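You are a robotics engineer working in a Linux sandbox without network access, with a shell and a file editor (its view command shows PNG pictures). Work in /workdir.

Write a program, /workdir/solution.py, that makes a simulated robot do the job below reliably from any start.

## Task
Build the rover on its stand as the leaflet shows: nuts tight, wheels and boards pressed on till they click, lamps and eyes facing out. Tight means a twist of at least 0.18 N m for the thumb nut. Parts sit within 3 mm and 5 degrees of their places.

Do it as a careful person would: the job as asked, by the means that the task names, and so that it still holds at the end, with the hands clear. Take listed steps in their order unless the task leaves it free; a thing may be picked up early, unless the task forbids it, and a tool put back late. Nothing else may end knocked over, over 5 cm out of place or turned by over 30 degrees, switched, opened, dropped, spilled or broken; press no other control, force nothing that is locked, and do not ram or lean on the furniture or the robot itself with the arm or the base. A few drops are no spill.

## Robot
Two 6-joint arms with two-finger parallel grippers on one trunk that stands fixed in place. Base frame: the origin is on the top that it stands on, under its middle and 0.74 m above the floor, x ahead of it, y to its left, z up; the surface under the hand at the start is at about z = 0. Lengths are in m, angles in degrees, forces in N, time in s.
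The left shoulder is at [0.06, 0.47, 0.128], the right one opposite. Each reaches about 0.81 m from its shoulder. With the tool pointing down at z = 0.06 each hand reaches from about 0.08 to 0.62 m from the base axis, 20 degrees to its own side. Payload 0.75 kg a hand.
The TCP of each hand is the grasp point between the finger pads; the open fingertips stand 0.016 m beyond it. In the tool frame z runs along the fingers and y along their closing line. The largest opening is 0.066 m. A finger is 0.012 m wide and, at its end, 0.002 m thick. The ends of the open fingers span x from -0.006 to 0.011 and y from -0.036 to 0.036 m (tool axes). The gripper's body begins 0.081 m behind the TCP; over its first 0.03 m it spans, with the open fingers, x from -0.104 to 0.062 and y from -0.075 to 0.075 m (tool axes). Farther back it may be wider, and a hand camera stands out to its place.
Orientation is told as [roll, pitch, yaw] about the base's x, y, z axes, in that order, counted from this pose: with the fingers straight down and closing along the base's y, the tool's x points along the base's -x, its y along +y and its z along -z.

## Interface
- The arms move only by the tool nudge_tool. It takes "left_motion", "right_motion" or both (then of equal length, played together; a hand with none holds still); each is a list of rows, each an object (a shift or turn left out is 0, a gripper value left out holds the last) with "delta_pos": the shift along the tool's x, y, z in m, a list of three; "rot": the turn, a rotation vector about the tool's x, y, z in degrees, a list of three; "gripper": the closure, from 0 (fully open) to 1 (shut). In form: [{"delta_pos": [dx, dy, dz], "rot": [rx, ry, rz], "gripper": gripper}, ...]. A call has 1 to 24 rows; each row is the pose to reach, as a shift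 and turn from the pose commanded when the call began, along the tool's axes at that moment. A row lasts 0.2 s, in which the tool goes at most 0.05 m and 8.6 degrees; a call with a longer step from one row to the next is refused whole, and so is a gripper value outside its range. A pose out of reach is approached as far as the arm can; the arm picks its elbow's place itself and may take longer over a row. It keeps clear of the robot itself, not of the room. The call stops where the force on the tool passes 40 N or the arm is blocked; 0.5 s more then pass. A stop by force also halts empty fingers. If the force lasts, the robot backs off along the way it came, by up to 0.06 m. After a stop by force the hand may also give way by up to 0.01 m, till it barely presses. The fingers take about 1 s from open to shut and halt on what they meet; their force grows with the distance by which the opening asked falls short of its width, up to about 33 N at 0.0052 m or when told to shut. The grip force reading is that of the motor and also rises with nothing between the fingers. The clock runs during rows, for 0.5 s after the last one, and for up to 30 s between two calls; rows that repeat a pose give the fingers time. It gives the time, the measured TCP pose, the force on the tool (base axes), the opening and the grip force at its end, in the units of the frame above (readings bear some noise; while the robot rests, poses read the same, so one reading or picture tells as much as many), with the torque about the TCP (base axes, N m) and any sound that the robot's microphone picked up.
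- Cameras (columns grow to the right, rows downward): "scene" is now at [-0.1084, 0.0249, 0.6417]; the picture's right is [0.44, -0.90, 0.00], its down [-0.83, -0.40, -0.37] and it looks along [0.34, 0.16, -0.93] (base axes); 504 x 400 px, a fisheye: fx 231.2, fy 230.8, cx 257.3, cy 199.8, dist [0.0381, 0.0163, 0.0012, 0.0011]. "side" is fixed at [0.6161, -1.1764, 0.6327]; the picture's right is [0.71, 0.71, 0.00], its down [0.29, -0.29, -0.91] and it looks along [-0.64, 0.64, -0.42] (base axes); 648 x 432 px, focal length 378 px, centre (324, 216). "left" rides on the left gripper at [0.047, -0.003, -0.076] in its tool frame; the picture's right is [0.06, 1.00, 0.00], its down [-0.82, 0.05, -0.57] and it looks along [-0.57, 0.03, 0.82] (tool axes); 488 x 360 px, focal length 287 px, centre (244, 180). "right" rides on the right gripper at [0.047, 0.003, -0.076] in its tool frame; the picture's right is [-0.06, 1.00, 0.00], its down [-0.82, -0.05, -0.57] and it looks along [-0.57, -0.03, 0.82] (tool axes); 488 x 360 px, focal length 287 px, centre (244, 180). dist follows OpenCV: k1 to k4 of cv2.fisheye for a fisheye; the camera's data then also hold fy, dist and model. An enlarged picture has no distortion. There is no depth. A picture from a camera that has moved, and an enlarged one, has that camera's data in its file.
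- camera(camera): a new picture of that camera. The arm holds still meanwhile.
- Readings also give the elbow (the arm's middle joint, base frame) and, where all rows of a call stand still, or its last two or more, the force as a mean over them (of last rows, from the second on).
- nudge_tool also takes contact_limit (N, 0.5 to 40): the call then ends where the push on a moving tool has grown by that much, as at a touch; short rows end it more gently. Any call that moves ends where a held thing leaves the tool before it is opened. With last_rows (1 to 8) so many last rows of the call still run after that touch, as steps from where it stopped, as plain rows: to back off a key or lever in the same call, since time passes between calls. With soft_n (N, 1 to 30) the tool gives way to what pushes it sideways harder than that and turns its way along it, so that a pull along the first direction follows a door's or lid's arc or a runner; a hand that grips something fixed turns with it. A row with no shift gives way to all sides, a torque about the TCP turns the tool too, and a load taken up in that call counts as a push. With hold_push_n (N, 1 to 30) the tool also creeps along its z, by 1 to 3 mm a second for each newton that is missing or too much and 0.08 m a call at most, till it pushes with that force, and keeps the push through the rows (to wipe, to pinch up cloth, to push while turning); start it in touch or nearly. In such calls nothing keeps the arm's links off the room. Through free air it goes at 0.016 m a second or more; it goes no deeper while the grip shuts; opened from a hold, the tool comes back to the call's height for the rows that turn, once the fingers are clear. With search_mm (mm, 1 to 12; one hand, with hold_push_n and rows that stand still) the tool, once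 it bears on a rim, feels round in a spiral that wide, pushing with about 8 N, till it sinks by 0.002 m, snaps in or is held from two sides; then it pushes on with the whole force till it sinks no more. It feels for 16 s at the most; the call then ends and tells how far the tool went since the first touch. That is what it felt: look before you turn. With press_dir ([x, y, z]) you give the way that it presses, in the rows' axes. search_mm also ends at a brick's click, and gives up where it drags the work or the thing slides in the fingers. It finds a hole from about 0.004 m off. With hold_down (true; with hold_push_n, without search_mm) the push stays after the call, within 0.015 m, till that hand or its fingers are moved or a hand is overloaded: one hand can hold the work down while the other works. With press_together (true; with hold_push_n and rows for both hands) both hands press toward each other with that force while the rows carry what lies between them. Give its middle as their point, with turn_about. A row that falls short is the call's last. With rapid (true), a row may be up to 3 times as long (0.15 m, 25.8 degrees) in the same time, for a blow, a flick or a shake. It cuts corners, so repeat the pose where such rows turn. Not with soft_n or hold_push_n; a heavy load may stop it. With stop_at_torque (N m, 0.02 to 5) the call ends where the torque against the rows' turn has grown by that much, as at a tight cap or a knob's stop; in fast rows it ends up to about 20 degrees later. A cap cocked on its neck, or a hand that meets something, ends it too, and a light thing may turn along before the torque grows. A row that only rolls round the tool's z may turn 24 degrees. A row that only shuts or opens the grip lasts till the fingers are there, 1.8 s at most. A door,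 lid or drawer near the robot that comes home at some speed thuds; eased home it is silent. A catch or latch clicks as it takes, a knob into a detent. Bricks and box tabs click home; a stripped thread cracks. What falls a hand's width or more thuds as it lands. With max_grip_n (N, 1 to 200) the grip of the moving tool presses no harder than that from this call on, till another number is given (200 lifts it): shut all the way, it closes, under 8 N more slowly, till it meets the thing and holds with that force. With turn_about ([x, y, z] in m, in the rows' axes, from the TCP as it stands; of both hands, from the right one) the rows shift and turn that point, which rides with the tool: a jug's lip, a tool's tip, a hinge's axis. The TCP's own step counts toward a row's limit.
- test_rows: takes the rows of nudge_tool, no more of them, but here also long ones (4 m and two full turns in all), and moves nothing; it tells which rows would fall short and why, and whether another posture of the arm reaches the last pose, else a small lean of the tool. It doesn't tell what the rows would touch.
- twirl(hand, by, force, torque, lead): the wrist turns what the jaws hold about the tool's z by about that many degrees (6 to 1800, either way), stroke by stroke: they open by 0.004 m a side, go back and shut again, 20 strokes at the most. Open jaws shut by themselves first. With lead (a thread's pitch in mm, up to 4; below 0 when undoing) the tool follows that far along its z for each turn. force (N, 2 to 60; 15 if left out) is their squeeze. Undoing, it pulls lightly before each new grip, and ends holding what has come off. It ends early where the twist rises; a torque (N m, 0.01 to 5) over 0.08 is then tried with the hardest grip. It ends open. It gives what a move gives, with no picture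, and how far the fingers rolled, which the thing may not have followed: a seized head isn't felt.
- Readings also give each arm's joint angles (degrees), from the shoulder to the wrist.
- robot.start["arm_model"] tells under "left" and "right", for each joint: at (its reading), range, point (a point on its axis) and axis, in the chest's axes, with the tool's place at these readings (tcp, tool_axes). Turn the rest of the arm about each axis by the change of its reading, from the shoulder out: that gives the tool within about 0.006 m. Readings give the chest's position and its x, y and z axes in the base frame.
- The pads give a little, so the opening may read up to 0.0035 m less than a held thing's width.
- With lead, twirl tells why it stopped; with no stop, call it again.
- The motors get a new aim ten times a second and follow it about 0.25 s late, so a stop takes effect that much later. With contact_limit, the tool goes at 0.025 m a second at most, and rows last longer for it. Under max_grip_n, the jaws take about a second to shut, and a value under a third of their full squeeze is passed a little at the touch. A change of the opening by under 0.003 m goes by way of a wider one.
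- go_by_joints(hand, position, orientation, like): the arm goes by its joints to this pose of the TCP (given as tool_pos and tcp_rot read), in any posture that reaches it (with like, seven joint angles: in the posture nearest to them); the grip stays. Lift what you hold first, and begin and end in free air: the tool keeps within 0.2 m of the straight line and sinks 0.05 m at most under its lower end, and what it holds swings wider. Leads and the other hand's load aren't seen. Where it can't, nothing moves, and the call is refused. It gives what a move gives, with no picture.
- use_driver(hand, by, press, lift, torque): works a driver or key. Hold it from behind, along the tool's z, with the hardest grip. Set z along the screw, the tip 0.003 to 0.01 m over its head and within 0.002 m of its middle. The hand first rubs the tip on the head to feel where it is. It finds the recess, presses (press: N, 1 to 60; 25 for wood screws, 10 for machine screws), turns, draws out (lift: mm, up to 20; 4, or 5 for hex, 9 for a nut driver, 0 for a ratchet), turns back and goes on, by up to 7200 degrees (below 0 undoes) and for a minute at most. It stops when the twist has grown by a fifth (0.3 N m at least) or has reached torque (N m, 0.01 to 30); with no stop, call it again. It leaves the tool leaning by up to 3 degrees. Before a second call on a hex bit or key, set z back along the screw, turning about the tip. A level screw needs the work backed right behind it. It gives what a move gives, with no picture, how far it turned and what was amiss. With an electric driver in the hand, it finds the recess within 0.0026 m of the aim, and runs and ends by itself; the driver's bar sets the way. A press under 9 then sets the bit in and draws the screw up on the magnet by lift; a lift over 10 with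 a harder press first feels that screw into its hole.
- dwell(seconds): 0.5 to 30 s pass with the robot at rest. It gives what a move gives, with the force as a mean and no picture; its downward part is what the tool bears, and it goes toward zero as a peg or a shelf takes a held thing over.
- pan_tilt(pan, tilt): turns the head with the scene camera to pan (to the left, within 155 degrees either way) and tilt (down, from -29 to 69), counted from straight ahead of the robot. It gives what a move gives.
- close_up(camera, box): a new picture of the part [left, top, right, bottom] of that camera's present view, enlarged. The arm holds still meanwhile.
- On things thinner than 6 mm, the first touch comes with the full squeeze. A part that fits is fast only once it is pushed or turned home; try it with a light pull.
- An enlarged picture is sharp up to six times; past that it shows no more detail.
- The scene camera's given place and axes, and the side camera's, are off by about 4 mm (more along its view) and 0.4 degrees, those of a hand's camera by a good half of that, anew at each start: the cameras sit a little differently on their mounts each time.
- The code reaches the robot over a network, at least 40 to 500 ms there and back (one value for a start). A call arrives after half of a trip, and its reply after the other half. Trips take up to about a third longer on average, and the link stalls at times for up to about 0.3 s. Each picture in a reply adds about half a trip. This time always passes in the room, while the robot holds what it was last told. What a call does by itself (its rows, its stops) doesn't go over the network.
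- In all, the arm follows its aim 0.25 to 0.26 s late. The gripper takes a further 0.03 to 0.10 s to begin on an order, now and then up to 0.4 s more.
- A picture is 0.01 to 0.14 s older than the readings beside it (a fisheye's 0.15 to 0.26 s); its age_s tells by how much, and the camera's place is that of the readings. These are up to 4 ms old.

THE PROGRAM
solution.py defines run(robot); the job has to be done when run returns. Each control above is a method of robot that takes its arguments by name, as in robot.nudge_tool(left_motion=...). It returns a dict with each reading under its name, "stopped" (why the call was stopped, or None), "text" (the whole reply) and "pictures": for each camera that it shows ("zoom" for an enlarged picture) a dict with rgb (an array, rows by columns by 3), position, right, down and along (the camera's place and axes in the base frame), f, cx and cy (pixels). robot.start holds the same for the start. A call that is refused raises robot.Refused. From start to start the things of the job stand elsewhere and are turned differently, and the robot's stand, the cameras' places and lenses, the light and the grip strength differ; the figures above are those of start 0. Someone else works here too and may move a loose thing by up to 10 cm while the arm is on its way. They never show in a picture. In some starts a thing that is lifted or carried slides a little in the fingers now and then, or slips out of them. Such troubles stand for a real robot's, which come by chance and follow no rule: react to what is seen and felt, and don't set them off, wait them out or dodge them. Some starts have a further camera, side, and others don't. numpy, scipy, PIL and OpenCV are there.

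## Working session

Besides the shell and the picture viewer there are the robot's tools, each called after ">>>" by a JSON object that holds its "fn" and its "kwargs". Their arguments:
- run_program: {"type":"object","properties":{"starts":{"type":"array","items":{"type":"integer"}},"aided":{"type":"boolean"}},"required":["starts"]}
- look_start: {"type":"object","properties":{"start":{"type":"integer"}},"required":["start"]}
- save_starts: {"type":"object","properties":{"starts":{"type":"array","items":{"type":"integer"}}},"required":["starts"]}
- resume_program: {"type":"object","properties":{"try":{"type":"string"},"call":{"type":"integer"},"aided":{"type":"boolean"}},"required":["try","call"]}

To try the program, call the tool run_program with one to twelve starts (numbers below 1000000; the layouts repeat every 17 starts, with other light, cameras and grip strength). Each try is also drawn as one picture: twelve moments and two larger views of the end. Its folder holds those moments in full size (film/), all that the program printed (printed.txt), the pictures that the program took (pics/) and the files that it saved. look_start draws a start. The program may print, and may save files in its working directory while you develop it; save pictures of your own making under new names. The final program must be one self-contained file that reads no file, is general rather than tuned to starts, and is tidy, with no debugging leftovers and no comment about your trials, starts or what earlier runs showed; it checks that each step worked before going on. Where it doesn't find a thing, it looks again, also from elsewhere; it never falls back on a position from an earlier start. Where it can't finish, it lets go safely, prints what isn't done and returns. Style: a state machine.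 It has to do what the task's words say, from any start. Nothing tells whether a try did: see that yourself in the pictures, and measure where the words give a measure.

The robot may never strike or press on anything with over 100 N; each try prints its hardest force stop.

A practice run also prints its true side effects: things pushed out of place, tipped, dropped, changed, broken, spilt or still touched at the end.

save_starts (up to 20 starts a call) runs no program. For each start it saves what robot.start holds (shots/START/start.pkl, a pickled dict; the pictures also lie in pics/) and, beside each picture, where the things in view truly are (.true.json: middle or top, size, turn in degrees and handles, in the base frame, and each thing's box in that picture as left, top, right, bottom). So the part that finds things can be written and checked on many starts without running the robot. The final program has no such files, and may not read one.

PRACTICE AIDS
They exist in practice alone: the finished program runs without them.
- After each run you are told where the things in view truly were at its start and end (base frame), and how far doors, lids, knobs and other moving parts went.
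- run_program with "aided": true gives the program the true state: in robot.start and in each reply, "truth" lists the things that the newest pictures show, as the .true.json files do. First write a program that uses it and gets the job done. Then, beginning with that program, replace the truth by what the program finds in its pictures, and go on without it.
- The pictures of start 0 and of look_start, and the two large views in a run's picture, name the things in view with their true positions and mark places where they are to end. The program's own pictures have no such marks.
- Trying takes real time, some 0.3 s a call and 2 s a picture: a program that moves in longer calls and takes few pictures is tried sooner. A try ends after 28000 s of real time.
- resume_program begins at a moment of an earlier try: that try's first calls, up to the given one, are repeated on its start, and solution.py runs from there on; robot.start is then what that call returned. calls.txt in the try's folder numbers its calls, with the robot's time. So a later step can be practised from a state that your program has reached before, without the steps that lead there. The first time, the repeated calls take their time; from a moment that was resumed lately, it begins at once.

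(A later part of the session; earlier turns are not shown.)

```bash
cd /workdir && cat src/e_arm.py
```

```text
# ---------------------------------------------------------------- the arms
# A hand's frame lies between the fingertips: y along the closing line, z up the fingers,
# x away from the hand's camera.

TCP_TO_HAND = shift(2.9, 0, 16) @ turn(y=180)


def tcp_pose(reply, side):
    axes = Rotation.from_euler('xyz', reply[side + '_tcp_rot'], degrees=True).as_matrix()
    return rigid(axes, np.multiply(reply[side + '_tool_pos'], 1e3)) @ turn(y=180)


def camera_pose(picture):
    return rigid(np.transpose([picture['right'], picture['down'], picture['along']]),
                 np.multiply(picture['position'], 1e3))


class Chain:
    """The kinematics of an arm's six joints."""

    JOINTS = [0, 1, 3, 4, 5, 6]
    LINK_KG = np.array([0, 0.8, 0.32, 0.41, 0.12, 0.65])

    def __init__(self, model, chest):
        self.at, self.limits = (np.array(model[key])[self.JOINTS] for key in ('at', 'range'))
        self.points = (np.array(model['point'])[self.JOINTS] + chest) * 1e3
        self.axes = unit(np.array(model['axis'])[self.JOINTS])
        self.hand = rigid(np.transpose(model['tool_axes']), np.add(model['tcp'], chest) * 1e3) @ TCP_TO_HAND

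    def links(self, joints):
        """The hand's pose, and a point on each joint's axis with that axis."""
        pose, points, axes = np.eye(4), [], []
        for point, axis, angle in zip(self.points, self.axes, joints - self.at):
            points.append(carry(pose, point))
            axes.append(pose[:3, :3] @ axis)
            pose = pose @ pivot(point, axis * angle)
        return pose @ self.hand, np.array(points), np.array(axes)

    def forward(self, joints):
        return self.links(joints)[0]

    def jacobian(self, joints):
        """The hand's pose, and its motion along and about its own axes for a degree of each joint."""
        pose, points, axes = self.links(joints)
        rotation = pose[:3, :3]
        return pose, np.hstack([np.radians(np.cross(axes, pose[:3, 3] - points)) @ rotation, axes @ rotation]).T

    def inverse(self, goal, joints):
        for _ in range(25):
            pose, jacobian = self.jacobian(joints)
            miss = untwist(inv(pose) @ goal)
            if np.abs(miss).max() < 2e-3:
                break
            change = np.linalg.solve(jacobian.T @ jacobian + 1e-4 * np.eye(6), jacobian.T @ miss)
            joints = joints + change / max(1, np.abs(change).max() / 25)
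        return joints

    def loads(self, joints):
        """The torque of the arm's weight about each joint, in N m."""
        _, points, axes = self.links(joints)
        middles = (points + np.vstack([points[1:], points[-1:]])) / 2
        levers = np.array([self.LINK_KG[j:] @ (middles[j:] - points[j]) for j in range(6)])
        return dot(np.cross(levers, [0, 0, -9.81e-3]), axes)


class Calibration:
    """A Kalman filter for where a hand truly is: it learns each joint's offset and sag, the
    shoulder's place, and a rest that holds only near the present posture."""

    OFFSET, SAG, SHOULDER, REST = slice(0, 6), slice(6, 12), slice(12, 15), slice(15, 21)
    REST_DOUBT = np.array([1, 1, 1, 0.2, 0.2, 0.25])
    PLAY = np.array([0.15, 0.15, 0.15, 0.05, 0.05, 0.05])

    def __init__(self, chain, joints):
        self.chain, self.joints, self.state = chain, joints, np.zeros(21)
        self.state[self.SAG] = 0, 0.03, 0.2, 0, 0, 0
        self.covariance = np.diag(np.r_[[2.5] * 6, 0.01, 0.1, 0.3, 1, 1, 0.01, 6, 6, 3, self.REST_DOUBT] ** 2)

    def bend(self, joints):
        return self.state[self.OFFSET] + self.state[self.SAG] * self.chain.loads(joints)

    def pose(self, joints):
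        return (shift(*self.state[self.SHOULDER]) @ self.chain.forward(joints + self.bend(joints))
                @ twist(self.state[self.REST]))

    def inverse(self, pose, joints):
        goal = shift(*-self.state[self.SHOULDER]) @ pose @ inv(twist(self.state[self.REST]))
        bent = self.chain.inverse(goal, joints + self.bend(joints))
        return bent - self.bend(bent - self.bend(bent))

    def slopes(self, joints):
        pose, jacobian = self.chain.jacobian(joints + self.bend(joints))
        return np.hstack([jacobian, jacobian * self.chain.loads(joints),
                          np.vstack([pose[:3, :3].T, np.zeros((3, 3))]), np.eye(6)])

    def covariance_at(self, joints):
        """The covariance, grown by the way gone since the last look."""
        way = norm((joints - self.joints) * [1, 1, 1, 0.5, 0.5, 0.3])
        return self.covariance + np.diag(np.r_[np.zeros(15), self.REST_DOUBT ** 2 * (1 - np.exp(-way / 20))])

    def doubt(self, joints):
        slopes = self.slopes(joints)
        return np.sqrt(np.diag(slopes @ self.covariance_at(joints) @ slopes.T))

    def unsettle(self, point, place, angle):
        """Allow for the site being off by about `place`, and turned about `point` by about `angle`."""
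        ways = np.zeros((3, 21))
        ways[:2, self.SHOULDER] = place * np.eye(2, 3)
        ways[2, 0] = angle
        ways[2, self.SHOULDER] = np.radians(angle) * np.cross(self.chain.axes[0], self.chain.points[0] - point)
        self.covariance = self.covariance + ways.T @ ways

    def learn(self, joints, seen, covariance):
        before, self.covariance, self.joints = self.state, self.covariance_at(joints), joints
        for _ in range(3):
            slopes = self.slopes(self.joints)
            miss = untwist(inv(self.pose(self.joints)) @ seen) + slopes @ (self.state - before)
            gain = self.covariance @ slopes.T @ np.linalg.inv(
                slopes @ self.covariance @ slopes.T + covariance + np.diag(self.PLAY ** 2))
            self.state = before + gain @ miss
        self.covariance = (np.eye(21) - gain @ slopes) @ self.covariance


class Trouble(Exception):
    """Something did not work out."""


class Stopped(Trouble):
    """A move ended early."""


class Link:
    """Calls the robot and keeps the sounds that it tells of."""

    def __init__(self, robot):
        self.robot, self.start, self.sounds = robot, robot.start, []

    def call(self, control, **arguments):
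        try:
            reply = getattr(self.robot, control)(**arguments)
        except self.robot.Refused as refusal:
            raise Trouble(f'{control} was refused: {refusal}') from refusal
        self.sounds += re.findall(r'\w+', ' '.join(re.findall(r'heard: (.*)', reply['text'])))
        return reply


class Arm:
    """Moves a hand to true poses, leading each joint by what weight and friction hold back."""

    OPEN = 66.0
    LEAST_ELBOW_BEND = 27.0
    WALL_Y = 548.0  # the left elbow must stay short of the wall

    def __init__(self, link, side):
        self.link, self.side, start = link, side, link.start
        self.chain = Chain(start['arm_model'][side], start['chest position'])
        self.joints = np.array(start[side + '_joint angles'])[Chain.JOINTS]
        self.calibration, self.sites, self.site = Calibration(self.chain, self.joints), {}, None
        self.hand = Body(side + ' hand', shape=GRIPPER_BODY)
        mount = inv(tcp_pose(start, side) @ TCP_TO_HAND) @ camera_pose(start['pictures'][side])
        self.camera = Body(side, self.hand, mount)
        self.pads = Body('pads', self.hand)  # what a held part rides on
        self.fingers = [Body('finger', self.hand, shape=finger_shape(s)) for s in (1, -1)]
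        self.aim, self.trim, self.known = self.joints, np.zeros(6), set()
        self.note(start)

    def note(self, reply):
        """Take in the readings of a reply."""
        self.reply = reply
        rounded = np.array(reply[self.side + '_joint angles'])[Chain.JOINTS]
        pose, jacobian = self.chain.jacobian(rounded)
        weights = 1 / np.array([0.12, 0.12, 0.12, 0.04, 0.04, 0.04])
        miss, jacobian = untwist(inv(pose) @ tcp_pose(reply, self.side) @ TCP_TO_HAND) * weights, jacobian.T * weights
        self.joints = rounded + np.linalg.solve(jacobian @ jacobian.T + np.eye(6) / 0.04 ** 2, jacobian @ miss)
        self.hand.pose = self.calibration.pose(self.joints)
        self.set_opening(reply[self.side + '_gripper_width'] * 1e3)

    def work_at(self, site):
        """From now on, reckon the hand's pose against this tray or stand."""
        if site not in self.sites:
            self.sites[site] = copy.copy(self.calibration)
            self.sites[site].unsettle(site.pose[:3, 3], 3, 1)
        self.site, self.calibration = site, self.sites[site]
        self.note(self.reply)

    def set_opening(self, opening):
        self.opening = opening
        for finger, s in zip(self.fingers, (1, -1)):
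            finger.local = shift(y=s * opening / 2)

    def reset_aim(self):
        """Give the motors a known aim at the present pose."""
        self.aim = self.joints + self.drag(self.joints)[0]
        tcp = self.chain.forward(self.aim) @ inv(TCP_TO_HAND) @ turn(y=180)
        self.note(self.link.call(
            'go_by_joints', hand=self.side, position=(tcp[:3, 3] / 1e3).tolist(),
            orientation=Rotation.from_matrix(tcp[:3, :3]).as_euler('xyz', degrees=True).tolist(),
            like=list(self.reply[self.side + '_joint angles'])))

    # Postures

    def posture(self, pose):
        """The joint readings, elbow up, that put the hand at a pose."""
        out = pose[:3, 3] - self.chain.points[0]
        seed = np.array([np.degrees(np.arctan2(out[1], out[0])) * self.chain.axes[0, 2], 0, 100, 0, 80, 0])
        seed[5] = heading(inv(self.chain.forward(seed)) @ pose) * dot(self.chain.axes[5], self.chain.hand[:3, 2])
        joints = self.calibration.inverse(pose, seed)
        return np.r_[joints[:5], wrap(joints[5])]

    def strain(self, joints, pose):
        """1 where the arm is stretched too far for a pose, -1 where its elbow nears the wall."""
        if joints[2] < self.LEAST_ELBOW_BEND or norm((self.calibration.pose(joints) - pose)[:3, 3]) > 1:
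            return 1
        return -int(self.chain.links(joints + self.calibration.bend(joints))[1][2, 1] > self.WALL_Y)

    def reaches(self, pose, spare=4.0):
        joints, limits = self.posture(pose), self.chain.limits
        return not self.strain(joints, pose) and bool(np.all((joints > limits[:, 0] + spare) & (joints < limits[:, 1] - spare)))

    def clears_body(self, pose):
        """Whether the robot would let the hand go to a pose, with a little to spare."""
        aim = self.chain.forward(self.posture(pose))
        inward = unit((self.chain.points[0] - aim[:3, 3]) * [1, 1, 0])
        rows = self.rows([shift(*4 * inward) @ shift(z=z) @ aim for z in (60, -2)])
        text = self.link.call('test_rows', **{self.side + '_motion': rows})['text']
        return 'fall short' not in text or ('another posture' in text and "robot's body" not in text)

    def leaned(self, pose):
        """The pose, leaned about the fingertips as far as it takes to ease the arm."""
        across = np.cross([0, 0, 1], unit((self.chain.points[0] - pose[:3, 3]) * [1, 1, 0]))
        for _ in range(20):
            strain = self.strain(self.posture(pose), pose)
            if not strain:
                break
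            pose = pivot(pose[:3, 3], across * 3 * strain) @ pose
        return pose

    def line(self, joints, goal):
        """Postures along the straight line from a posture to a pose."""
        first = self.calibration.pose(joints)
        way, postures = untwist(inv(first) @ goal), [joints]
        for share in np.linspace(0, 1, 2 + int(np.abs(way).max() / 6))[1:]:
            postures.append(self.calibration.inverse(first @ twist(way * share), postures[-1]))
        return postures

    def swing(self, joints, goal):
        """Postures along a level arc from a posture to a pose."""
        heights = np.linspace(self.calibration.pose(joints)[2, 3], goal[2, 3], 7)
        postures = []
        for between, height in zip(np.linspace(joints, self.posture(goal), 7), heights):
            pose = self.calibration.pose(between)
            postures.append(self.calibration.inverse(self.leaned(shift(z=height - pose[2, 3]) @ pose), between))
        return postures

    def paced(self, postures, step):
        """One posture for each row: at most `step` mm apart, and closer at both ends."""
        poses = [self.chain.forward(joints) for joints in postures]
        ways = np.array([untwist(inv(a) @ b) for a, b in zip(poses, poses[1:])])
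        gone = np.r_[0, np.cumsum(np.maximum(np.linalg.norm(ways[:, :3], axis=1),
                                             np.linalg.norm(ways[:, 3:], axis=1) * max(1, step / 7.2)))]
        for count in range(1, 400):
            ramp = np.minimum(np.arange(count), 8)
            steps = np.minimum(step, np.minimum(4 * 2.5 ** ramp, 1.5 * 2.5 ** ramp[::-1]))
            if steps.sum() >= gone[-1]:
                break
        marks = np.cumsum(steps) / steps.sum() * gone[-1]
        return list(np.transpose([np.interp(marks, gone, column) for column in np.transpose(postures)]))

    # Aims

    def drag(self, joints):
        """The middle and the half width of the range in which each motor's aim leaves its joint at rest."""
        loads = self.chain.loads(joints)
        return (self.trim - 0.11 * loads - [0, 0.24, 0, 0, 0, 0],
                0.07 * np.abs(loads) + [0.1, 0.28, 0.1, 0.12, 0.15, 0.1])

    def rows(self, poses):
        back = TCP_TO_HAND @ inv(self.chain.forward(self.aim))
        steps = [untwist(back @ pose @ inv(TCP_TO_HAND)) for pose in poses]
        return [{'delta_pos': (step[:3] / 1e3).tolist(), 'rot': step[3:].tolist()} for step in steps]

    def send(self, aims, opening=None, **options):
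        """Give the motors these aims, one for each row."""
        queue, before, pace = [], self.aim, 3 if options.get('rapid') else 1
        for aim in aims:
            way = untwist(inv(self.chain.forward(before)) @ self.chain.forward(aim))
            queue += list(np.linspace(before, aim, 2 + int(max(norm(way[:3]) / 44, norm(way[3:]) / 8.2) / pace))[1:])
            before = aim
        for first in range(0, len(queue), 24):
            batch = queue[first:first + 24]
            rows = self.rows([self.chain.forward(aim) for aim in batch])
            if opening is not None:
                rows[0]['gripper'] = float(np.clip(1 - opening / self.OPEN, 0, 1))
            self.note(self.link.call('nudge_tool', **{self.side + '_motion': rows}, **options))
            self.aim = batch[-1]
            if self.reply['stopped'] or 'commanded pose' in self.reply['text']:
                self.aim = self.joints
                raise Stopped(self.reply['stopped'] or 'out of reach')

    def follow(self, postures, opening=None, sticking=1.0, **options):
        """Go through postures, one for each row."""
        aims, before = [], self.joints
        lead = self.aim - self.joints - self.drag(self.joints)[0]
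        for joints in postures:
            middle, friction = self.drag(joints)
            friction = friction * sticking
            lead, before = np.clip(np.clip(lead, -friction, friction) + 8 * (joints - before), -friction, friction), joints
            aims.append(joints + middle + lead)
        self.send(aims, opening, **options)

    # Moves

    def move(self, goal, step=20.0, opening=None, free=True):
        """Go straight to a pose. What a move through free air misses trims the next."""
        postures = self.paced(self.line(self.joints, goal), step)
        self.follow(postures, opening)
        if free:
            self.trim = np.clip(0.9 * self.trim + 0.35 * (postures[-1] - self.joints), -0.5, 0.5)

    def travel(self, goal, height, opening=None):
        """Rise to a height, swing over, and come down to a pose."""
        here = self.hand.pose
        postures = self.line(self.joints, self.leaned(shift(z=max(0, height - here[2, 3])) @ here))
        postures += self.swing(postures[-1], self.leaned(shift(z=max(0, height - goal[2, 3])) @ goal))
        postures += self.line(postures[-1], self.leaned(goal))
        self.trim = self.trim / 2
        self.follow(self.paced(postures, 36), opening)

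    def wiggle(self, goal, way, radius):
        """Circle round a pose, across a way, and end in its middle."""
        first = unit(np.cross(way, [0.3, 0.5, 0.8]))
        postures = [self.joints]
        for row in range(1, 23):
            out = np.cos(row) * first + np.sin(row) * np.cross(way, first)
            postures.append(self.calibration.inverse(shift(*radius * np.sin(np.pi * row / 22) * out) @ goal, postures[-1]))
        self.follow(postures[1:])

    def settle(self, goal, across, along, way=(0, 0, 1), tries=6):
        """Move to a pose again and again till the hand is near enough, across and along a way."""
        for _ in range(tries):
            miss = goal[:3, 3] - self.hand.pose[:3, 3]
            turned = norm(untwist(inv(goal) @ self.hand.pose)[3:])
            if norm(np.cross(miss, way)) < across and abs(dot(miss, way)) < along and turned < 0.8:
                break
            self.move(goal, 2)

    def relax(self):
        """Take off any push."""
        self.send(np.linspace(self.aim, self.joints + self.drag(self.joints)[0], 3)[1:])

    def grip(self, opening, **options):
        self.send([self.aim] * 2, opening, **options)

    def roll(self, wrist, opening, **options):
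        """Set the opening, then turn the last joint alone to an angle."""
        aims = np.linspace(self.aim, np.r_[self.aim[:5], wrist], 2 + int(abs(wrist - self.aim[5]) / 23))
        self.send(aims, opening, rapid=True, **options)

    def can_roll(self, wrist):
        rows = [{'rot': [0, 0, float(self.aim[5] - angle)]} for angle in np.linspace(self.aim[5], wrist, 7)[1:]]
        return 'fall short' not in self.link.call('test_rows', **{self.side + '_motion': rows})['text']

    def twist(self):
        """The torque that the last joint bears beyond its friction, from its motor and from its lag, in N m."""
        return (self.reply[self.side + '_wrist_torque'][2] + 0.125 * (self.joints - self.aim)[5]) / 2 - 0.06
```

```bash
cd /workdir && cat src/f_bench.py
```

```text
# ---------------------------------------------------------------- the bench

FLAT = np.array([1, 1, 0, 0, 0, 1.0])  # the ways in which a resting thing can move


def fisheye_pixel(picture, point):
    x, y, z = carry(inv(camera_pose(picture)), point)
    angle = np.arctan2(np.hypot(x, y), z)
    radius = angle * (1 + picture['dist'] @ angle ** np.array([2, 4, 6, 8])) / np.hypot(x, y)
    return np.array([picture['cx'] + picture['f'] * radius * x, picture['cy'] + picture['fy'] * radius * y])


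def grid(x, y, z, pitch):
    xs, ys = np.meshgrid(np.arange(*x, float(pitch)), np.arange(*y, float(pitch)), indexing='ij')
    return np.stack([xs, ys, np.full_like(xs, z)], axis=-1)


def grown(mask, by):
    return cv2.dilate(mask.astype(np.uint8), np.ones((2 * by + 1,) * 2, np.uint8)) > 0


def tints(image):
    """Brightness and two colour differences, which count for more."""
    return image.astype(np.float32) @ np.array([[0.33, 1, 0.75], [0.33, -1, 0.75], [0.33, 0, -1.5]], np.float32)


class Chart:
    """Pictures taken from one place, drawn as a map of a level plane."""

    def __init__(self, views, x, y, height, pitch):
        self.eye, self.height, self.pitch = views[0].camera.pose[:3, 3], height, pitch
        self.points = grid(x, y, height, pitch)
        self.image, best = np.zeros(self.points.shape) + WOOD, np.full(self.points.shape[:2], np.inf)
        for view in views:
            pixels = view.project(self.points)[0]
            off_centre = np.abs(pixels - view.centre).max(-1)
            better = view.contains(pixels, 0) & (off_centre < best)
            blurred = cv2.GaussianBlur(view.smooth, (0, 0), 0.4 * pitch)
            self.image[better], best[better] = view.sample(pixels, blurred)[better], off_centre[better]

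    def paint(self, bodies, points):
        """Which points of the plane the bodies cover, and with what colour."""
        _, which, _, colour = cast(bodies, self.eye, unit(points.reshape(-1, 3) - self.eye))
        return (which >= 0).reshape(points.shape[:2]), np.nan_to_num(colour, nan=120).reshape(points.shape)

    def blank(self, bodies):
        """Paint things that are already found out of the map."""
        inside = grown(self.paint(bodies, self.points)[0], 2)
        ring = grown(inside, 4) & ~inside
        if ring.any():
            self.image[inside] = np.median(self.image[ring], axis=0)

    def match(self, bodies, ground):
        """How much the bodies look like the map at best, and the shift that takes them there."""
        corners = np.vstack([body.corners for body in bodies]) - self.eye
        corners = self.eye + corners * (self.height - self.eye[2]) / corners[:, 2:]
        points = grid(*zip(corners.min(0)[:2] - 4 * self.pitch, corners.max(0)[:2] + 4 * self.pitch), self.height, self.pitch)
        points = points[:len(self.points), :self.points.shape[1]]
        covered, colour = self.paint(bodies, points)
        portrait = cv2.GaussianBlur(tints(np.where(covered[..., None], colour, ground)), (0, 0), 0.7)
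        score = cv2.matchTemplate(tints(self.image), portrait, cv2.TM_CCOEFF_NORMED, mask=grown(covered, 3).astype(np.uint8))
        score = np.where(score < 1, score, 0)
        return score.max(), shift(*self.points[np.unravel_index(score.argmax(), score.shape)] - points[0, 0])


class Bench:
    """What stands where, as the cameras tell it."""

    AREA = (-140, 420), (-520, 520)

    def __init__(self, link, arms):
        self.link, self.arms = link, arms
        self.table = Body('table', shape=Shape(Solid((-200, 600), (-600, 600), (-200, 0), WOOD, weight=0), spacing=50))
        self.head = Body('scene')
        self.stand = Body('stand', shape=stand_shape())
        self.trays, self.parts = [], {}
        for name, (shape, parts) in PACKING.items():
            self.trays.append(Body(name, shape=shape))
            self.parts.update({key: Body(key, self.trays[-1], place, form) for key, (form, place) in parts.items()})
        self.sites = [*self.trays, self.stand]
        self.things = [*self.sites, *self.parts.values()]

    def group(self, base):
        return [thing for thing in self.things if thing.rides_on(base)]

    def site_of(self, thing):
        return next(site for site in self.sites if thing.rides_on(site))

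    def site_near(self, point):
        return min(self.sites, key=lambda site: site.shape.distance(carry(inv(site.pose), [point]), 1e3))

    def scene(self, but=None):
        fingers = [finger for arm in self.arms for finger in arm.fingers]
        return [thing for thing in (self.table, *self.things, *fingers) if thing is not but]

    # From the head

    def overview(self, points=((120, 270, 0), (120, 0, 0), (120, -270, 0))):
        """Enlarged pictures from the head around points, and the head's pose as it is told."""
        wide = self.link.call('camera', camera='scene')['pictures']['scene']
        views = []
        for point in points:
            middle = np.clip(fisheye_pixel(wide, point), 66, np.array(wide['rgb'].shape[1::-1]) - 66)
            box = [int(v) for v in (*(middle - 66), *(middle + 66))]
            picture = self.link.call('close_up', camera='scene', box=box)['pictures']['zoom']
            views.append(View(picture, Body('zoom', self.head, inv(camera_pose(wide)) @ camera_pose(picture))))
        return views, camera_pose(wide)

    def sweep(self, site, chart, most):
        """Shift a site, and turn it by up to `most`, to where it looks most like the map."""
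        for angles in np.arange(-most, most, 9), np.arange(-6, 7, 2):
            first, tried = site.pose, []
            for angle in angles:
                site.pose = first @ turn(z=angle)
                score, move = chart.match(self.group(site), WOOD)
                tried.append((score, move @ site.pose))
            site.pose = max(tried, key=itemgetter(0))[1]

    def survey(self):
        """Find both trays and the stand. Tells whether all three are sure."""
        views, self.head.pose = self.overview()
        chart = Chart(views, *self.AREA, 8, 4)
        for site in self.sites:
            site.pose = shift(*np.mean(self.AREA, axis=1))
            self.sweep(site, chart, 90 if site is self.stand else 180)
            chart.blank(self.group(site))
            Fit(views, self.group(site), [self.table, *self.group(site)], {site: FLAT * 5}, (8, 4))
        free = {self.head: [4, 4, 6, 0.4, 0.4, 0.4], **{site: FLAT * 50 for site in self.sites}}
        fit = Fit(views, self.things, [self.table, *self.things], free, (5, 3))
        return all(fit.match(self.group(site))[0] > 0.45 for site in self.sites)

    def refind(self, site):
        """Find a tray or the stand anew. Tells whether it is sure."""
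        views = self.overview()[0]
        chart, before = Chart(views, *self.AREA, 8, 4), site.pose
        for other in self.sites:
            if other is not site:
                chart.blank(self.group(other))
        self.sweep(site, chart, 45)
        fit = self.locate(self.overview([site.middle])[0], self.group(site), site, FLAT * 5,
                          [np.eye(4), inv(site.pose) @ before], 10)
        if fit.match()[0] < 0.45:
            site.pose = before
            return False
        for arm in self.arms:
            if site in arm.sites:
                arm.sites[site].unsettle(site.pose[:3, 3], 3, 1)
        return True

    # From a hand

    def views(self, arm, part=None):
        """A picture from a hand's camera, and an enlarged one of a small part."""
        wide = self.link.call('camera', camera=arm.side)['pictures'][arm.side]
        views = [View(wide, arm.camera)]
        if part is not None and part.shape.size < LARGE:
            size = 2 * views[0].centre + 1
            half = size / (5.2 if part.shape.size < 45 else 3.8)
            middle = np.clip(views[0].project(part.middle)[0], half, size - half)
            box = [int(v) for v in (*(middle - half), *(middle + half))]
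            picture = self.link.call('close_up', camera=arm.side, box=box)['pictures']['zoom']
            views.append(View(picture, Body('zoom', arm.camera, inv(camera_pose(wide)) @ camera_pose(picture))))
        return views

    def locate(self, views, bodies, mover, doubt, guesses=(np.eye(4),), slide=0):
        """Fit `mover` from each guess in turn till one is good, and keep the best."""
        first, scene, tried = mover.local, self.scene(), []
        for guess in guesses:
            mover.local = first @ guess
            fit = Fit(views[:1], bodies, scene, {mover: doubt}, (12, 6, 4) if slide > 20 else (6, 4), slide)
            tried.append((fit.match()[0], mover.local))
            if tried[-1][0] > 0.72:
                break
        mover.local = max(tried, key=itemgetter(0))[1]
        return Fit(views, bodies, scene, {mover: doubt}, (5, 3))

    def locate_part(self, views, part, doubt, slide=0, mover=None):
        """Correct where a part is. Gives the share of its edges that were met."""
        return self.locate(views, [part], mover or part, doubt, slide=slide).match()[0]

    def locate_either(self, views, part, mover, usual, unusual):
        """Fit a part within the usual doubt, unless the unusual one does much better."""
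        first, tried = mover.local, []
        for doubt, slide, handicap in (usual, 8, 0), (unusual, 22, 0.1):
            mover.local = first
            share = self.locate_part(views, part, doubt, slide, mover)
            tried.append((share - handicap, share, mover.local))
        _, share, mover.local = max(tried, key=itemgetter(0))
        return share

    def locate_hand(self, arm, views, but=None):
        """Correct where a hand is from what its camera sees of its site. Tells whether the
        site looks as it should, leaving one part out."""
        doubt = 1.3 * arm.calibration.doubt(arm.joints) + [0.3, 0.3, 0.1, 0.03, 0.03, 0.1]
        guesses = [twist(doubt * [0, 0, up, 0, 0, about]) for up in (0, 0.6, -0.6) for about in (0, 0.8, -0.8)]
        sure, group = doubt[:3].max() < 1.5, self.group(arm.site)
        fit = self.locate(views, group, arm.hand, doubt, guesses[:1] if sure else guesses,
                          0 if sure else np.clip(4 * doubt[:3].max(), 10, 50))
        share, seen = fit.match([thing for thing in group if thing is not but])
        good = max(share, fit.match()[0]) > 0.5
        if good:
            arm.calibration.learn(arm.joints, arm.hand.pose, 2 * fit.covariance)
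        arm.note(arm.reply)
        return good or seen < 40

    def locate_camera(self, arm):
        """Correct how a camera sits on its hand from the open fingers. Tells whether they were seen."""
        arm.set_opening(Arm.OPEN + 0.15)
        views = self.views(arm, Body('gap', arm.hand, shape=Shape(Solid(span(5), span(Arm.OPEN / 2), span(5), ANY))))
        Fit(views[:1], arm.fingers, arm.fingers, {arm.camera: [3, 3, 3, 0.01, 0.01, 0.2]}, (14, 8, 4), slide=20)
        return Fit(views, arm.fingers, arm.fingers, {arm.camera: [3, 3, 3, 0.05, 0.05, 0.2]}, (6, 4, 3)).match()[0] > 0.6

    # Lost parts

    def candidates(self, part, views, centre, radius, pitch):
        """Scored poses in which a part may lie within a radius of a point, the likeliest first."""
        reach = radius + 0.75 * part.shape.size
        chart = Chart(views, span(reach, centre[0]), span(reach, centre[1]), centre[2], pitch)
        others = [thing for thing in (self.table, *self.things) if thing is not part]
        for other in self.parts.values():
            if other is not part and (not other.rides_on(self.stand) or other.shape.size == part.shape.size):
                chart.blank([other])
        found = []
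        for rest in part.shape.resting_poses():
            rough = []
            for angle, ground in product(range(0, 360, 12), (GREY, WOOD)):
                part.pose = turn(z=angle) @ rest
                part.pose = shift(*centre - part.middle) @ part.pose
                score, move = chart.match([part], ground)
                rough.append((score, move @ part.pose))
            for score, pose in distinct(rough, part.shape, 12, 50)[:5]:
                part.pose = pose
                ray = unit(part.middle - chart.eye)
                ground = chart.eye[2] + ray[2] * min(cast(others, chart.eye, ray[None])[0][0], -chart.eye[2] / ray[2])
                part.pose = shift(*ray * (ground + carry(rest, part.shape.middle)[2] - part.middle[2]) / ray[2]) @ pose
                pivot_body = Body('middle', local=shift(*part.middle))
                part.attach(pivot_body)
                share = self.locate_either(views, part, pivot_body, [4, 4, 0.7, 1, 1, 8], [4, 4, 5, 12, 12, 8])
                part.attach(None)
                found.append((share * np.sqrt(max(score, 0)) + 0.03 * (lean(rest) < 30), part.pose))
        return distinct(found, part.shape, 20, 360)

    # Room

    def room(self, arm, pose, opening, but):
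        """The room that a hand would have at a pose, leaving out a part and what rides on it."""
        pieces = [(arm.hand.shape, pose)]
        pieces += [(finger.shape, pose @ shift(y=s * opening / 2)) for finger, s in zip(arm.fingers, (1, -1))]
        return min(thing.shape.gap(shape, inv(thing.pose) @ place)
                   for thing in (self.table, *self.things) if not thing.rides_on(but) for shape, place in pieces)

    def is_free(self, part, pose):
        """Whether a part could be set down at a pose."""
        return all(thing.shape.gap(part.shape, inv(thing.pose) @ shift(z=3) @ pose) > 2.5
                   for thing in self.things if thing is not part)

    def travel_height(self, arm, goal):
        """How high the fingertips must go to pass over all things on the way to a pose."""
        way = np.linspace(arm.hand.pose[:2, 3], goal[:2, 3], 12)
        top, hang = 0.0, 0.0
        for thing in (arm.hand, *self.things):
            corners = thing.corners
            if thing.rides_on(arm.hand):
                there = carry(goal @ inv(arm.hand.pose), corners)
                below = max(arm.hand.pose[2, 3] - corners[:, 2].min(), goal[2, 3] - there[:, 2].min())
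                hang = max(hang, below + 0.1 * thing.shape.size)
            elif np.linalg.norm(way[:, None] - corners[:, :2], axis=-1).min() < 110:
                top = max(top, corners[:, 2].max())
        return top + hang + 20


def distinct(scored, shape, apart, turned):
    """Scored poses of a shape, best first, without those that are much like a better one."""
    kept = []
    for score, pose in sorted(scored, key=itemgetter(0), reverse=True):
        if all(norm(carry(pose - other, shape.middle)) > apart or norm(untwist(inv(other) @ pose)[3:]) > turned
               for _, other in kept):
            kept.append((score, pose))
    return kept
```

```bash
cd /workdir && cat src/g_leaflet.py src/h_job.py
```

```text
# ---------------------------------------------------------------- the leaflet

@dataclass
class Grip:
    """A way to hold a part: the pads meet it at `point`, `width` apart, with the hand turned
    by `yaw` and the fingertips `depth` beyond the point."""

    point: tuple
    yaw: float
    width: float
    depth: float

    def pose(self, spin=0.0, tilt=0.0):
        return shift(*self.point) @ turn(z=self.yaw + spin) @ turn(y=tilt) @ shift(z=-self.depth)


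@dataclass
class Step:
    """`part` goes to `seat` on `base`, along `way` in its own axes; it first meets its
    lead-in `entry` before it is home, and is then left, pressed or screwed."""

    part: str
    base: str
    seat: np.ndarray
    entry: float
    grips: tuple
    finish: str = 'leave'
    spins: tuple = (0,)  # turns about its z that leave the part as it is
    way: tuple = (0, 0, -1)


ROUND = tuple(range(0, 360, 45))
MOTOR_GRIPS = (Grip((-1, 0, 16), 0, 18.8, 4.5),)
WHEEL_GRIPS = (Grip((0, 0, 0), 90, 59.6, 9),)
SPACER_GRIPS = (Grip((0, 0, 20), 0, 15.9, 7),)
NUT_GRIPS = (Grip((-2.9, 0, 10), 0, 25.6, 4),)
SMALL_BOARD_GRIPS = (Grip((0, 0, 6), 0, 21.7, 3.5), Grip((0, 0, 6), 90, 15.7, 3.5))
BAR_GRIPS = (Grip((-1.5, 0, 11), 0, 51.6, 4), Grip((0, 0, 12), 90, 6.3, 4))

LEAFLET = (
    Step('chassis', 'stand', shift(z=31), 8, (Grip((-8, 0, 12), 0, 41, 6),)),
    Step('right motor', 'chassis', shift(9, -30, 3), 15.2, MOTOR_GRIPS),
    Step('left motor', 'chassis', shift(9, 30, 3), 15.2, MOTOR_GRIPS),
    Step('right wheel', 'right motor', shift(-21, -27, 11.2), 7.3, WHEEL_GRIPS, 'press', way=(0, 1, 0)),
    Step('left wheel', 'left motor', shift(-21, 27, 11.2) @ turn(z=180), 7.3, WHEEL_GRIPS, 'press', way=(0, 1, 0)),
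    Step('rear spacer', 'chassis', shift(54, 0, 3), 48, SPACER_GRIPS, spins=ROUND),
    Step('front spacer', 'chassis', shift(-54, 0, 3), 48, SPACER_GRIPS, spins=ROUND),
    Step('battery', 'chassis', shift(z=3), 15.2, (Grip((0, 0, 20), 90, 57.4, 5), Grip((0, 0, 26), 0, 33.6, 2.5)),
         spins=(0, 180)),
    Step('deck', 'chassis', shift(z=37), 14, (Grip((-5, 0, 4), 0, 59.8, 5),)),
    Step('rear nut', 'chassis', shift(54, 0, 40), 11, NUT_GRIPS, 'screw', ROUND),
    Step('front nut', 'chassis', shift(-54, 0, 40), 11, NUT_GRIPS, 'screw', ROUND),
    Step('computer', 'deck', shift(z=3), 5.8, (Grip((0, 0, 8), 0, 29.6, 2.5), Grip((0, 0, 6), 90, 59.6, 3.5)), 'press'),
    Step('green board', 'computer', shift(z=11), 4.3, (Grip((0, 0, 5), 0, 29.6, 3), Grip((0, 0, 6), 90, 60, 3)), 'press'),
    Step('purple board', 'green board', shift(18, 0, 9.8), 4.9, SMALL_BOARD_GRIPS, 'press'),
    Step('blue board', 'green board', shift(-18, 0, 9.8), 4.9, SMALL_BOARD_GRIPS, 'press'),
    Step('left light bar', 'deck', shift(0, 24.3, 3) @ turn(z=-90), 4.6, BAR_GRIPS),
    Step('right light bar', 'deck', shift(0, -24.3, 3) @ turn(z=90), 4.6, BAR_GRIPS),
    Step('range finder', 'deck', shift(-76, 0, 3), 6.7, (Grip((0, 0, 14), 0, 43.8, 5), Grip((-3.5, 12, 18), 90, 15, 3))),
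)


# ---------------------------------------------------------------- the job

class SiteLost(Trouble):
    """The hand's camera does not show the tray or the stand where it was."""


class PartLost(Trouble):
    """The part is not where it was."""


@dataclass
class Plan:
    """How one part is moved: by which arm and grip, and to which pose on which base."""

    arm: Arm
    grip: Grip
    hold: np.ndarray  # the hand in the part's frame
    base: Body
    seat: np.ndarray
    final: bool  # False where the part is only set down to be taken anew


class Job:
    """The state machine. Each state does one thing, checks it, and names the next state."""

    def __init__(self, robot):
        self.link = Link(robot)
        self.arms = [Arm(self.link, 'left'), Arm(self.link, 'right')]
        self.bench = Bench(self.link, self.arms)
        self.todo = list(LEAFLET)
        self.arm, self.plan, self.held, self.troubles = self.arms[1], None, None, 0
        self.state = 'survey'

    def run(self):
        while self.state:
            try:
                self.state = getattr(self, self.state)()
            except SiteLost as trouble:
                self.trouble, self.troubles = trouble, self.troubles + 1
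                if self.troubles > 4:
                    raise
                self.state = 'retreat'

    @property
    def step(self):
        return self.todo[0]

    @property
    def part(self):
        return self.bench.parts[self.step.part]

    # States

    def survey(self):
        self.link.call('pan_tilt', pan=0, tilt=68)
        for arm in self.arms:
            arm.reset_aim()
            arm.travel(self.home(arm), 150, Arm.OPEN)
            if not self.bench.locate_camera(arm, self.bench.views(arm, arm.hand.pose[:3, 3], 2.0)):
                raise Trouble('the fingers are not seen')
        self.bench.survey()
        return 'choose'

    def choose(self):
        if not self.todo:
            return 'finish'
        step = self.step
        arm = min(self.arms, key=lambda arm: norm(arm.chain.points[0, :2] - self.part.pose[:2, 3]))
        if arm is not self.arm:
            self.park()
            self.arm = arm
        if self.unknown_sites():
            return 'acquaint'
        base = self.bench.parts.get(step.base, self.bench.stand)
        self.plan = self.find_plan(arm, base, [step.seat @ turn(z=spin) for spin in step.spins], True)
        if not self.plan:
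            tray = self.bench.trays[self.arms.index(arm)]
            self.plan = self.find_plan(arm, tray, [shift(20, -50, TRAY_FLOOR)], False)
        if not self.plan:
            raise Trouble('no grip reaches it')
        return 'approach'

    def acquaint(self):
        arm, site = self.arm, self.unknown_sites()[0]
        arm.work_at(site)
        if site is self.bench.stand:
            self.go(site.pose @ shift(-25, 0, 125))
            self.look()
            self.go(shift(z=max(58, self.bench.travel_height(arm, site.pose))) @ site.pose @ shift(-25))
        else:
            self.go(shift(150, np.sign(site.pose[1, 3]) * 235, 140))
        self.look()
        arm.known.add(site)
        return 'choose'

    def approach(self):
        arm, part = self.arm, self.part
        arm.work_at(self.bench.site_of(part))
        self.go(shift(z=42) @ part.pose @ self.plan.hold, Arm.OPEN)
        if self.bench.locate_part(part, self.look(part), [2, 2, 0.3, 0.2, 0.2, 3]) < 0.5:
            raise PartLost('it is not where it was')
        return 'take'

    def take(self):
        arm, part, grip = self.arm, self.part, self.plan.grip
        goal = part.pose @ self.plan.hold
        top = min(carry(part.pose, part.shape.box())[:, 2].max(), goal[2, 3] + 20)
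        above = shift(z=top + 5 - goal[2, 3]) @ goal
        arm.move(above, opening=min(Arm.OPEN, grip.width + 16))
        self.bench.locate_part(part, self.look(), [0.7, 0.7, 0.1, 0.1, 0.1, 1], 0)
        goal = part.pose @ self.plan.hold
        self.settle(shift(z=top + 5 - goal[2, 3]) @ goal, 1.2, 4)
        arm.move(goal, 4)
        self.settle(goal, 1.2, 1.0)
        arm.grip(0, max_grip_n=200)
        slip = untwist(inv(arm.hand.pose) @ part.pose @ self.plan.hold)
        part.attach(arm.hand)
        part.local = self.held = twist(slip * [1, 0, 1, 0, 1, 0]) @ inv(self.plan.hold)
        if abs(arm.opening - grip.width + 1.2) > 3:
            raise PartLost(f'the fingers closed to {arm.opening:.1f} mm')
        arm.move(shift(z=16) @ arm.hand.pose, 3)
        self.check_hold(self.look(part))
        return 'bring'

    def bring(self):
        self.arm.work_at(self.bench.site_of(self.plan.base))
        gate = self.hand_at(self.entry() + 5)
        aside = shift(-25, 30) if self.step.part in ('chassis', 'deck') else shift()
        self.go(shift(z=30 if self.way()[2] > -0.5 else 18) @ gate @ aside)
        self.check_hold(self.look(self.part))
        return 'insert'

    def insert(self):
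        arm, entry = self.arm, self.entry()
        self.link.sounds.clear()
        for attempt in range(4):
            arm.move(self.hand_at(entry + 5), 6)
            self.check_hold(self.look(self.part))
            self.settle(self.hand_at(entry + 3), 0.7, 3, self.way())
            arm.move(self.hand_at(max(entry - 9, -3)), 1.5, free=False)
            self.check_hold(self.look(self.part))
            if self.short() > max(entry - 3, 1.5) and not self.link.sounds and attempt and self.way()[2] < -0.5:
                way = (arm.hand.pose @ inv(TCP_TO_HAND))[:3, :3].T @ self.way()
                arm.note(self.link.call('nudge_tool', **{arm.side + '_motion': [{}] * 3}, hold_push_n=9, search_mm=3, press_dir=way.tolist()))
                arm.aim = arm.joints + arm.drag(arm.joints)[0]
                self.check_hold(self.look(self.part))
            if self.short() < max(entry - 3, 1.5) or self.link.sounds:
                break
        else:
            raise Trouble('it does not go in')
        if self.plan.final and self.step.finish != 'leave':
            return self.step.finish
        for _ in range(2):
            if self.short() > 1.0:
                arm.move(self.hand_at(-2), 4, free=False)
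                self.check_hold(self.look(self.part))
        return 'release'

    def press(self):
        for beyond in (1.5, 3, 4.5, -6, 1.5, 3, 5) if self.way()[2] > -0.5 else (5, 9, 14, -7, 4, 9, 15):
            if 'snap' in self.link.sounds:
                return 'release'
            self.arm.move(self.hand_at(-beyond), 1.5, free=False)
            self.check_hold(self.look(self.part))
        raise Trouble('it does not click')

    def tamp(self):
        arm, part = self.arm, self.part
        top = shift(*carry(self.seat(), (0, 0, 11.5))) @ turn(z=heading(arm.hand.pose))
        for beyond in (4, 10):
            arm.move(shift(z=8) @ top, 6, opening=0)
            self.look(part)
            self.settle(shift(z=5) @ top, 1.5, 3)
            arm.move(shift(z=-beyond) @ top, 1.5, free=False)
            self.look(part)
        arm.move(shift(z=12) @ top, 4)
        self.link.sounds.clear()
        return 'inspect'

    def screw(self):
        arm, nut = self.arm, self.part
        nut.attach(self.plan.base)
        arm.relax()
        arm.grip(34)
        middle = float(np.clip(arm.joints[5], -80, 80))
        for count in range(30):
            if count % 4 == 0:
                arm.roll(middle, 34)
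                self.bench.locate_part(nut, self.look(nut), [0.3, 0.3, 2, 0.1, 0.1, 0.1])
                self.straddle(10)
                print(count, self.short(), arm.can_roll(middle + 90), arm.can_roll(middle - 90))
            arm.roll(middle + 90, 34)
            if count == 0:
                self.bench.locate_part(nut, self.bench.views(arm, nut.pose[:3, 3]), [2, 2, 0.3, 0.1, 0.1, 0.1])
            arm.roll(middle - 90, 0, max_grip_n=10)
            if count == 0:
                self.bench.locate_part(nut, self.bench.views(arm, nut.pose[:3, 3]), [2, 2, 0.3, 0.1, 0.1, 0.1])
            nut.local = shift(z=-min(0.46, max(0, self.short()))) @ nut.local
            if abs((arm.aim - arm.joints)[5]) > 1.1:
                break
        return 'tighten'

    def straddle(self, height):
        arm = self.arm
        goal = shift(*self.seat()[:3, 3]) @ turn(z=heading(arm.hand.pose)) @ shift(-TCP_TO_HAND[0, 3], 0, height)
        self.settle(goal, 0.8, 0.7, tries=8)
        arm.relax()

    def tighten(self):
        arm = self.arm
        middle = float(np.clip(arm.posture(self.seat() @ self.plan.hold)[5], -80, 80))
        arm.roll(middle + 25, 34)
        arm.grip(0, max_grip_n=200)
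        for angle in range(21, -30, -4):
            arm.roll(middle + angle, 0)
            self.bench.views(arm)
            if abs(arm.reply[arm.side + '_wrist_torque'][2]) > 0.4:
                break
        return 'release'

    def release(self):
        arm, part, plan = self.arm, self.part, self.plan
        arm.relax()
        part.attach(plan.base)
        part.local = plan.seat
        arm.grip(min(Arm.OPEN, plan.grip.width + 7))
        top = min(carry(part.pose, part.shape.box())[:, 2].max(), arm.hand.pose[2, 3] + 30)
        arm.move(shift(z=top + 8 - arm.hand.pose[2, 3]) @ arm.hand.pose, 4)
        arm.reset_aim()
        return 'inspect'

    def inspect(self):
        part = self.part
        self.go(shift(z=42) @ self.seat() @ self.plan.hold, Arm.OPEN)
        self.bench.locate_part(part, self.look(part), [1, 1, 0.1, 0.1, 0.1, 2])
        if 'pop' in self.link.sounds:
            return 'tamp'
        if self.plan.final:
            self.todo.pop(0)
        return 'choose'

    def retreat(self):
        arm, part = self.arm, self.part
        holding = part.rides_on(arm.hand)
        if holding and norm((self.seat() - part.pose)[:3, 3]) < self.entry() + 2:
            arm.move(self.hand_at(self.entry() + 5), 3)
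        self.park()
        self.bench.refind(arm.site)
        if holding:
            return 'bring'
        return 'inspect' if part.rides_on(self.bench.stand) else 'choose'

    def finish(self):
        self.park()

    # Helpers of the states

    @staticmethod
    def home(arm):
        return shift(340, np.sign(arm.chain.points[0, 1]) * 380, 190)

    def park(self):
        self.go(self.home(self.arm))

    def unknown_sites(self):
        return [site for site in (self.bench.site_of(self.part), self.bench.stand) if site not in self.arm.known]

    def go(self, goal, opening=None):
        arm = self.arm
        if norm((goal - arm.hand.pose)[:2, 3]) < 6 and norm(untwist(inv(goal) @ arm.hand.pose)[3:]) < 5:
            arm.move(arm.leaned(goal), opening=opening)
        else:
            arm.travel(goal, self.bench.travel_height(arm, goal), opening)

    def look(self, part=None):
        point = None if part is None else carry(part.pose, (part.shape.lo + part.shape.hi) / 2)
        size = 0 if part is None else norm(part.shape.hi - part.shape.lo)
        views = self.bench.views(self.arm, None if size > 120 else point, 2.6 if size < 45 else 1.9)
        if not self.bench.locate_hand(self.arm, views):
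            raise SiteLost('the hand does not see what it should')
        return views

    def check_hold(self, views):
        """Measure how the part sits in the fingers, and whether it has slid in them."""
        part, axes, tried = self.part, self.held[:3, :3] ** 2, []
        for doubt, slide in (([[0.7, 0.4, 0.15], [0.2, 0.5, 0.5]], 0), ([[1.5, 0.4, 3], [0.3, 3, 0.5]], 14)):
            part.local = self.held
            tried.append((self.bench.locate_part(part, views, np.ravel(doubt @ axes), slide), part.local))
        (share, kept), (slid_share, slid) = tried
        if slid_share > share + (0.0 if (slid - self.held)[2, 3] < -1.4 else 0.1):
            part.local = self.held = slid
        else:
            part.local = kept
        if max(share, slid_share) < 0.3:
            raise PartLost('it is not seen in the fingers')

    def settle(self, goal, across, along, way=(0, 0, 1), tries=6):
        """Move to a pose again and again till the hand is near enough, across and along a way."""
        arm = self.arm
        for _ in range(tries):
            miss = goal[:3, 3] - arm.hand.pose[:3, 3]
            turned = norm(untwist(inv(goal) @ arm.hand.pose)[3:])
            if norm(np.cross(miss, way)) < across and abs(dot(miss, way)) < along and turned < 0.8:
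                break
            arm.move(goal, 2)

    def stroke(self, first, last, height):
        """The hand's poses for a turn round a post, at a height over the nut's seat."""
        hold = shift(z=height - self.plan.hold[2, 3]) @ self.plan.hold
        return [self.seat() @ turn(z=angle) @ hold for angle in np.linspace(first, last, 2 + int(abs(last - first) / 22))[1:]]

    def entry(self):
        return self.step.entry if self.plan.final else 0.0

    def seat(self):
        return self.plan.base.pose @ self.plan.seat

    def way(self):
        return self.seat()[:3, :3] @ self.step.way

    def short(self):
        """How far the part still has to go."""
        return dot(self.seat()[:3, 3] - self.part.pose[:3, 3], self.way())

    def hand_at(self, short):
        """Where the hand is when the part in it is this far from home."""
        return shift(*-short * self.way()) @ self.seat() @ inv(self.part.local)

    def find_plan(self, arm, base, seats, final):
        step, part, options = self.step, self.part, []
        for rank, grip in enumerate(step.grips):
            holds = ([turn(z=spin) @ grip.pose() for spin in step.spins] if step.finish == 'screw' else
                     [grip.pose(spin, tilt) for spin in sorted({0, 180, *step.spins}) for tilt in (0, 10, -10, 20, -20, 30, -30)])
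            for hold in holds:
                for seat in seats:
                    ends = part.pose @ hold, base.pose @ seat @ hold
                    cost = 3 * rank + sum(lean(pose) / 10 + abs(heading(pose)) / 90 for pose in ends)
                    options.append((cost, ends, Plan(arm, grip, hold, base, seat, final)))
        for _, (first, last), plan in sorted(options, key=lambda option: option[0]):
            before = shift(*(base.pose @ plan.seat)[:3, :3] @ step.way * -(step.entry + 4)) @ last
            if (all(arm.reaches(pose) for pose in (first, shift(z=22) @ first, last, before))
                    and self.bench.room(arm, first, min(Arm.OPEN, plan.grip.width + 16), part) > 0.7
                    and self.bench.room(arm, last, min(Arm.OPEN, plan.grip.width + 7), part) > 0.7
                    and arm.clears_body(first) and arm.clears_body(last)):
                return plan
        return None


def run(robot):
    Job(robot).run()
```

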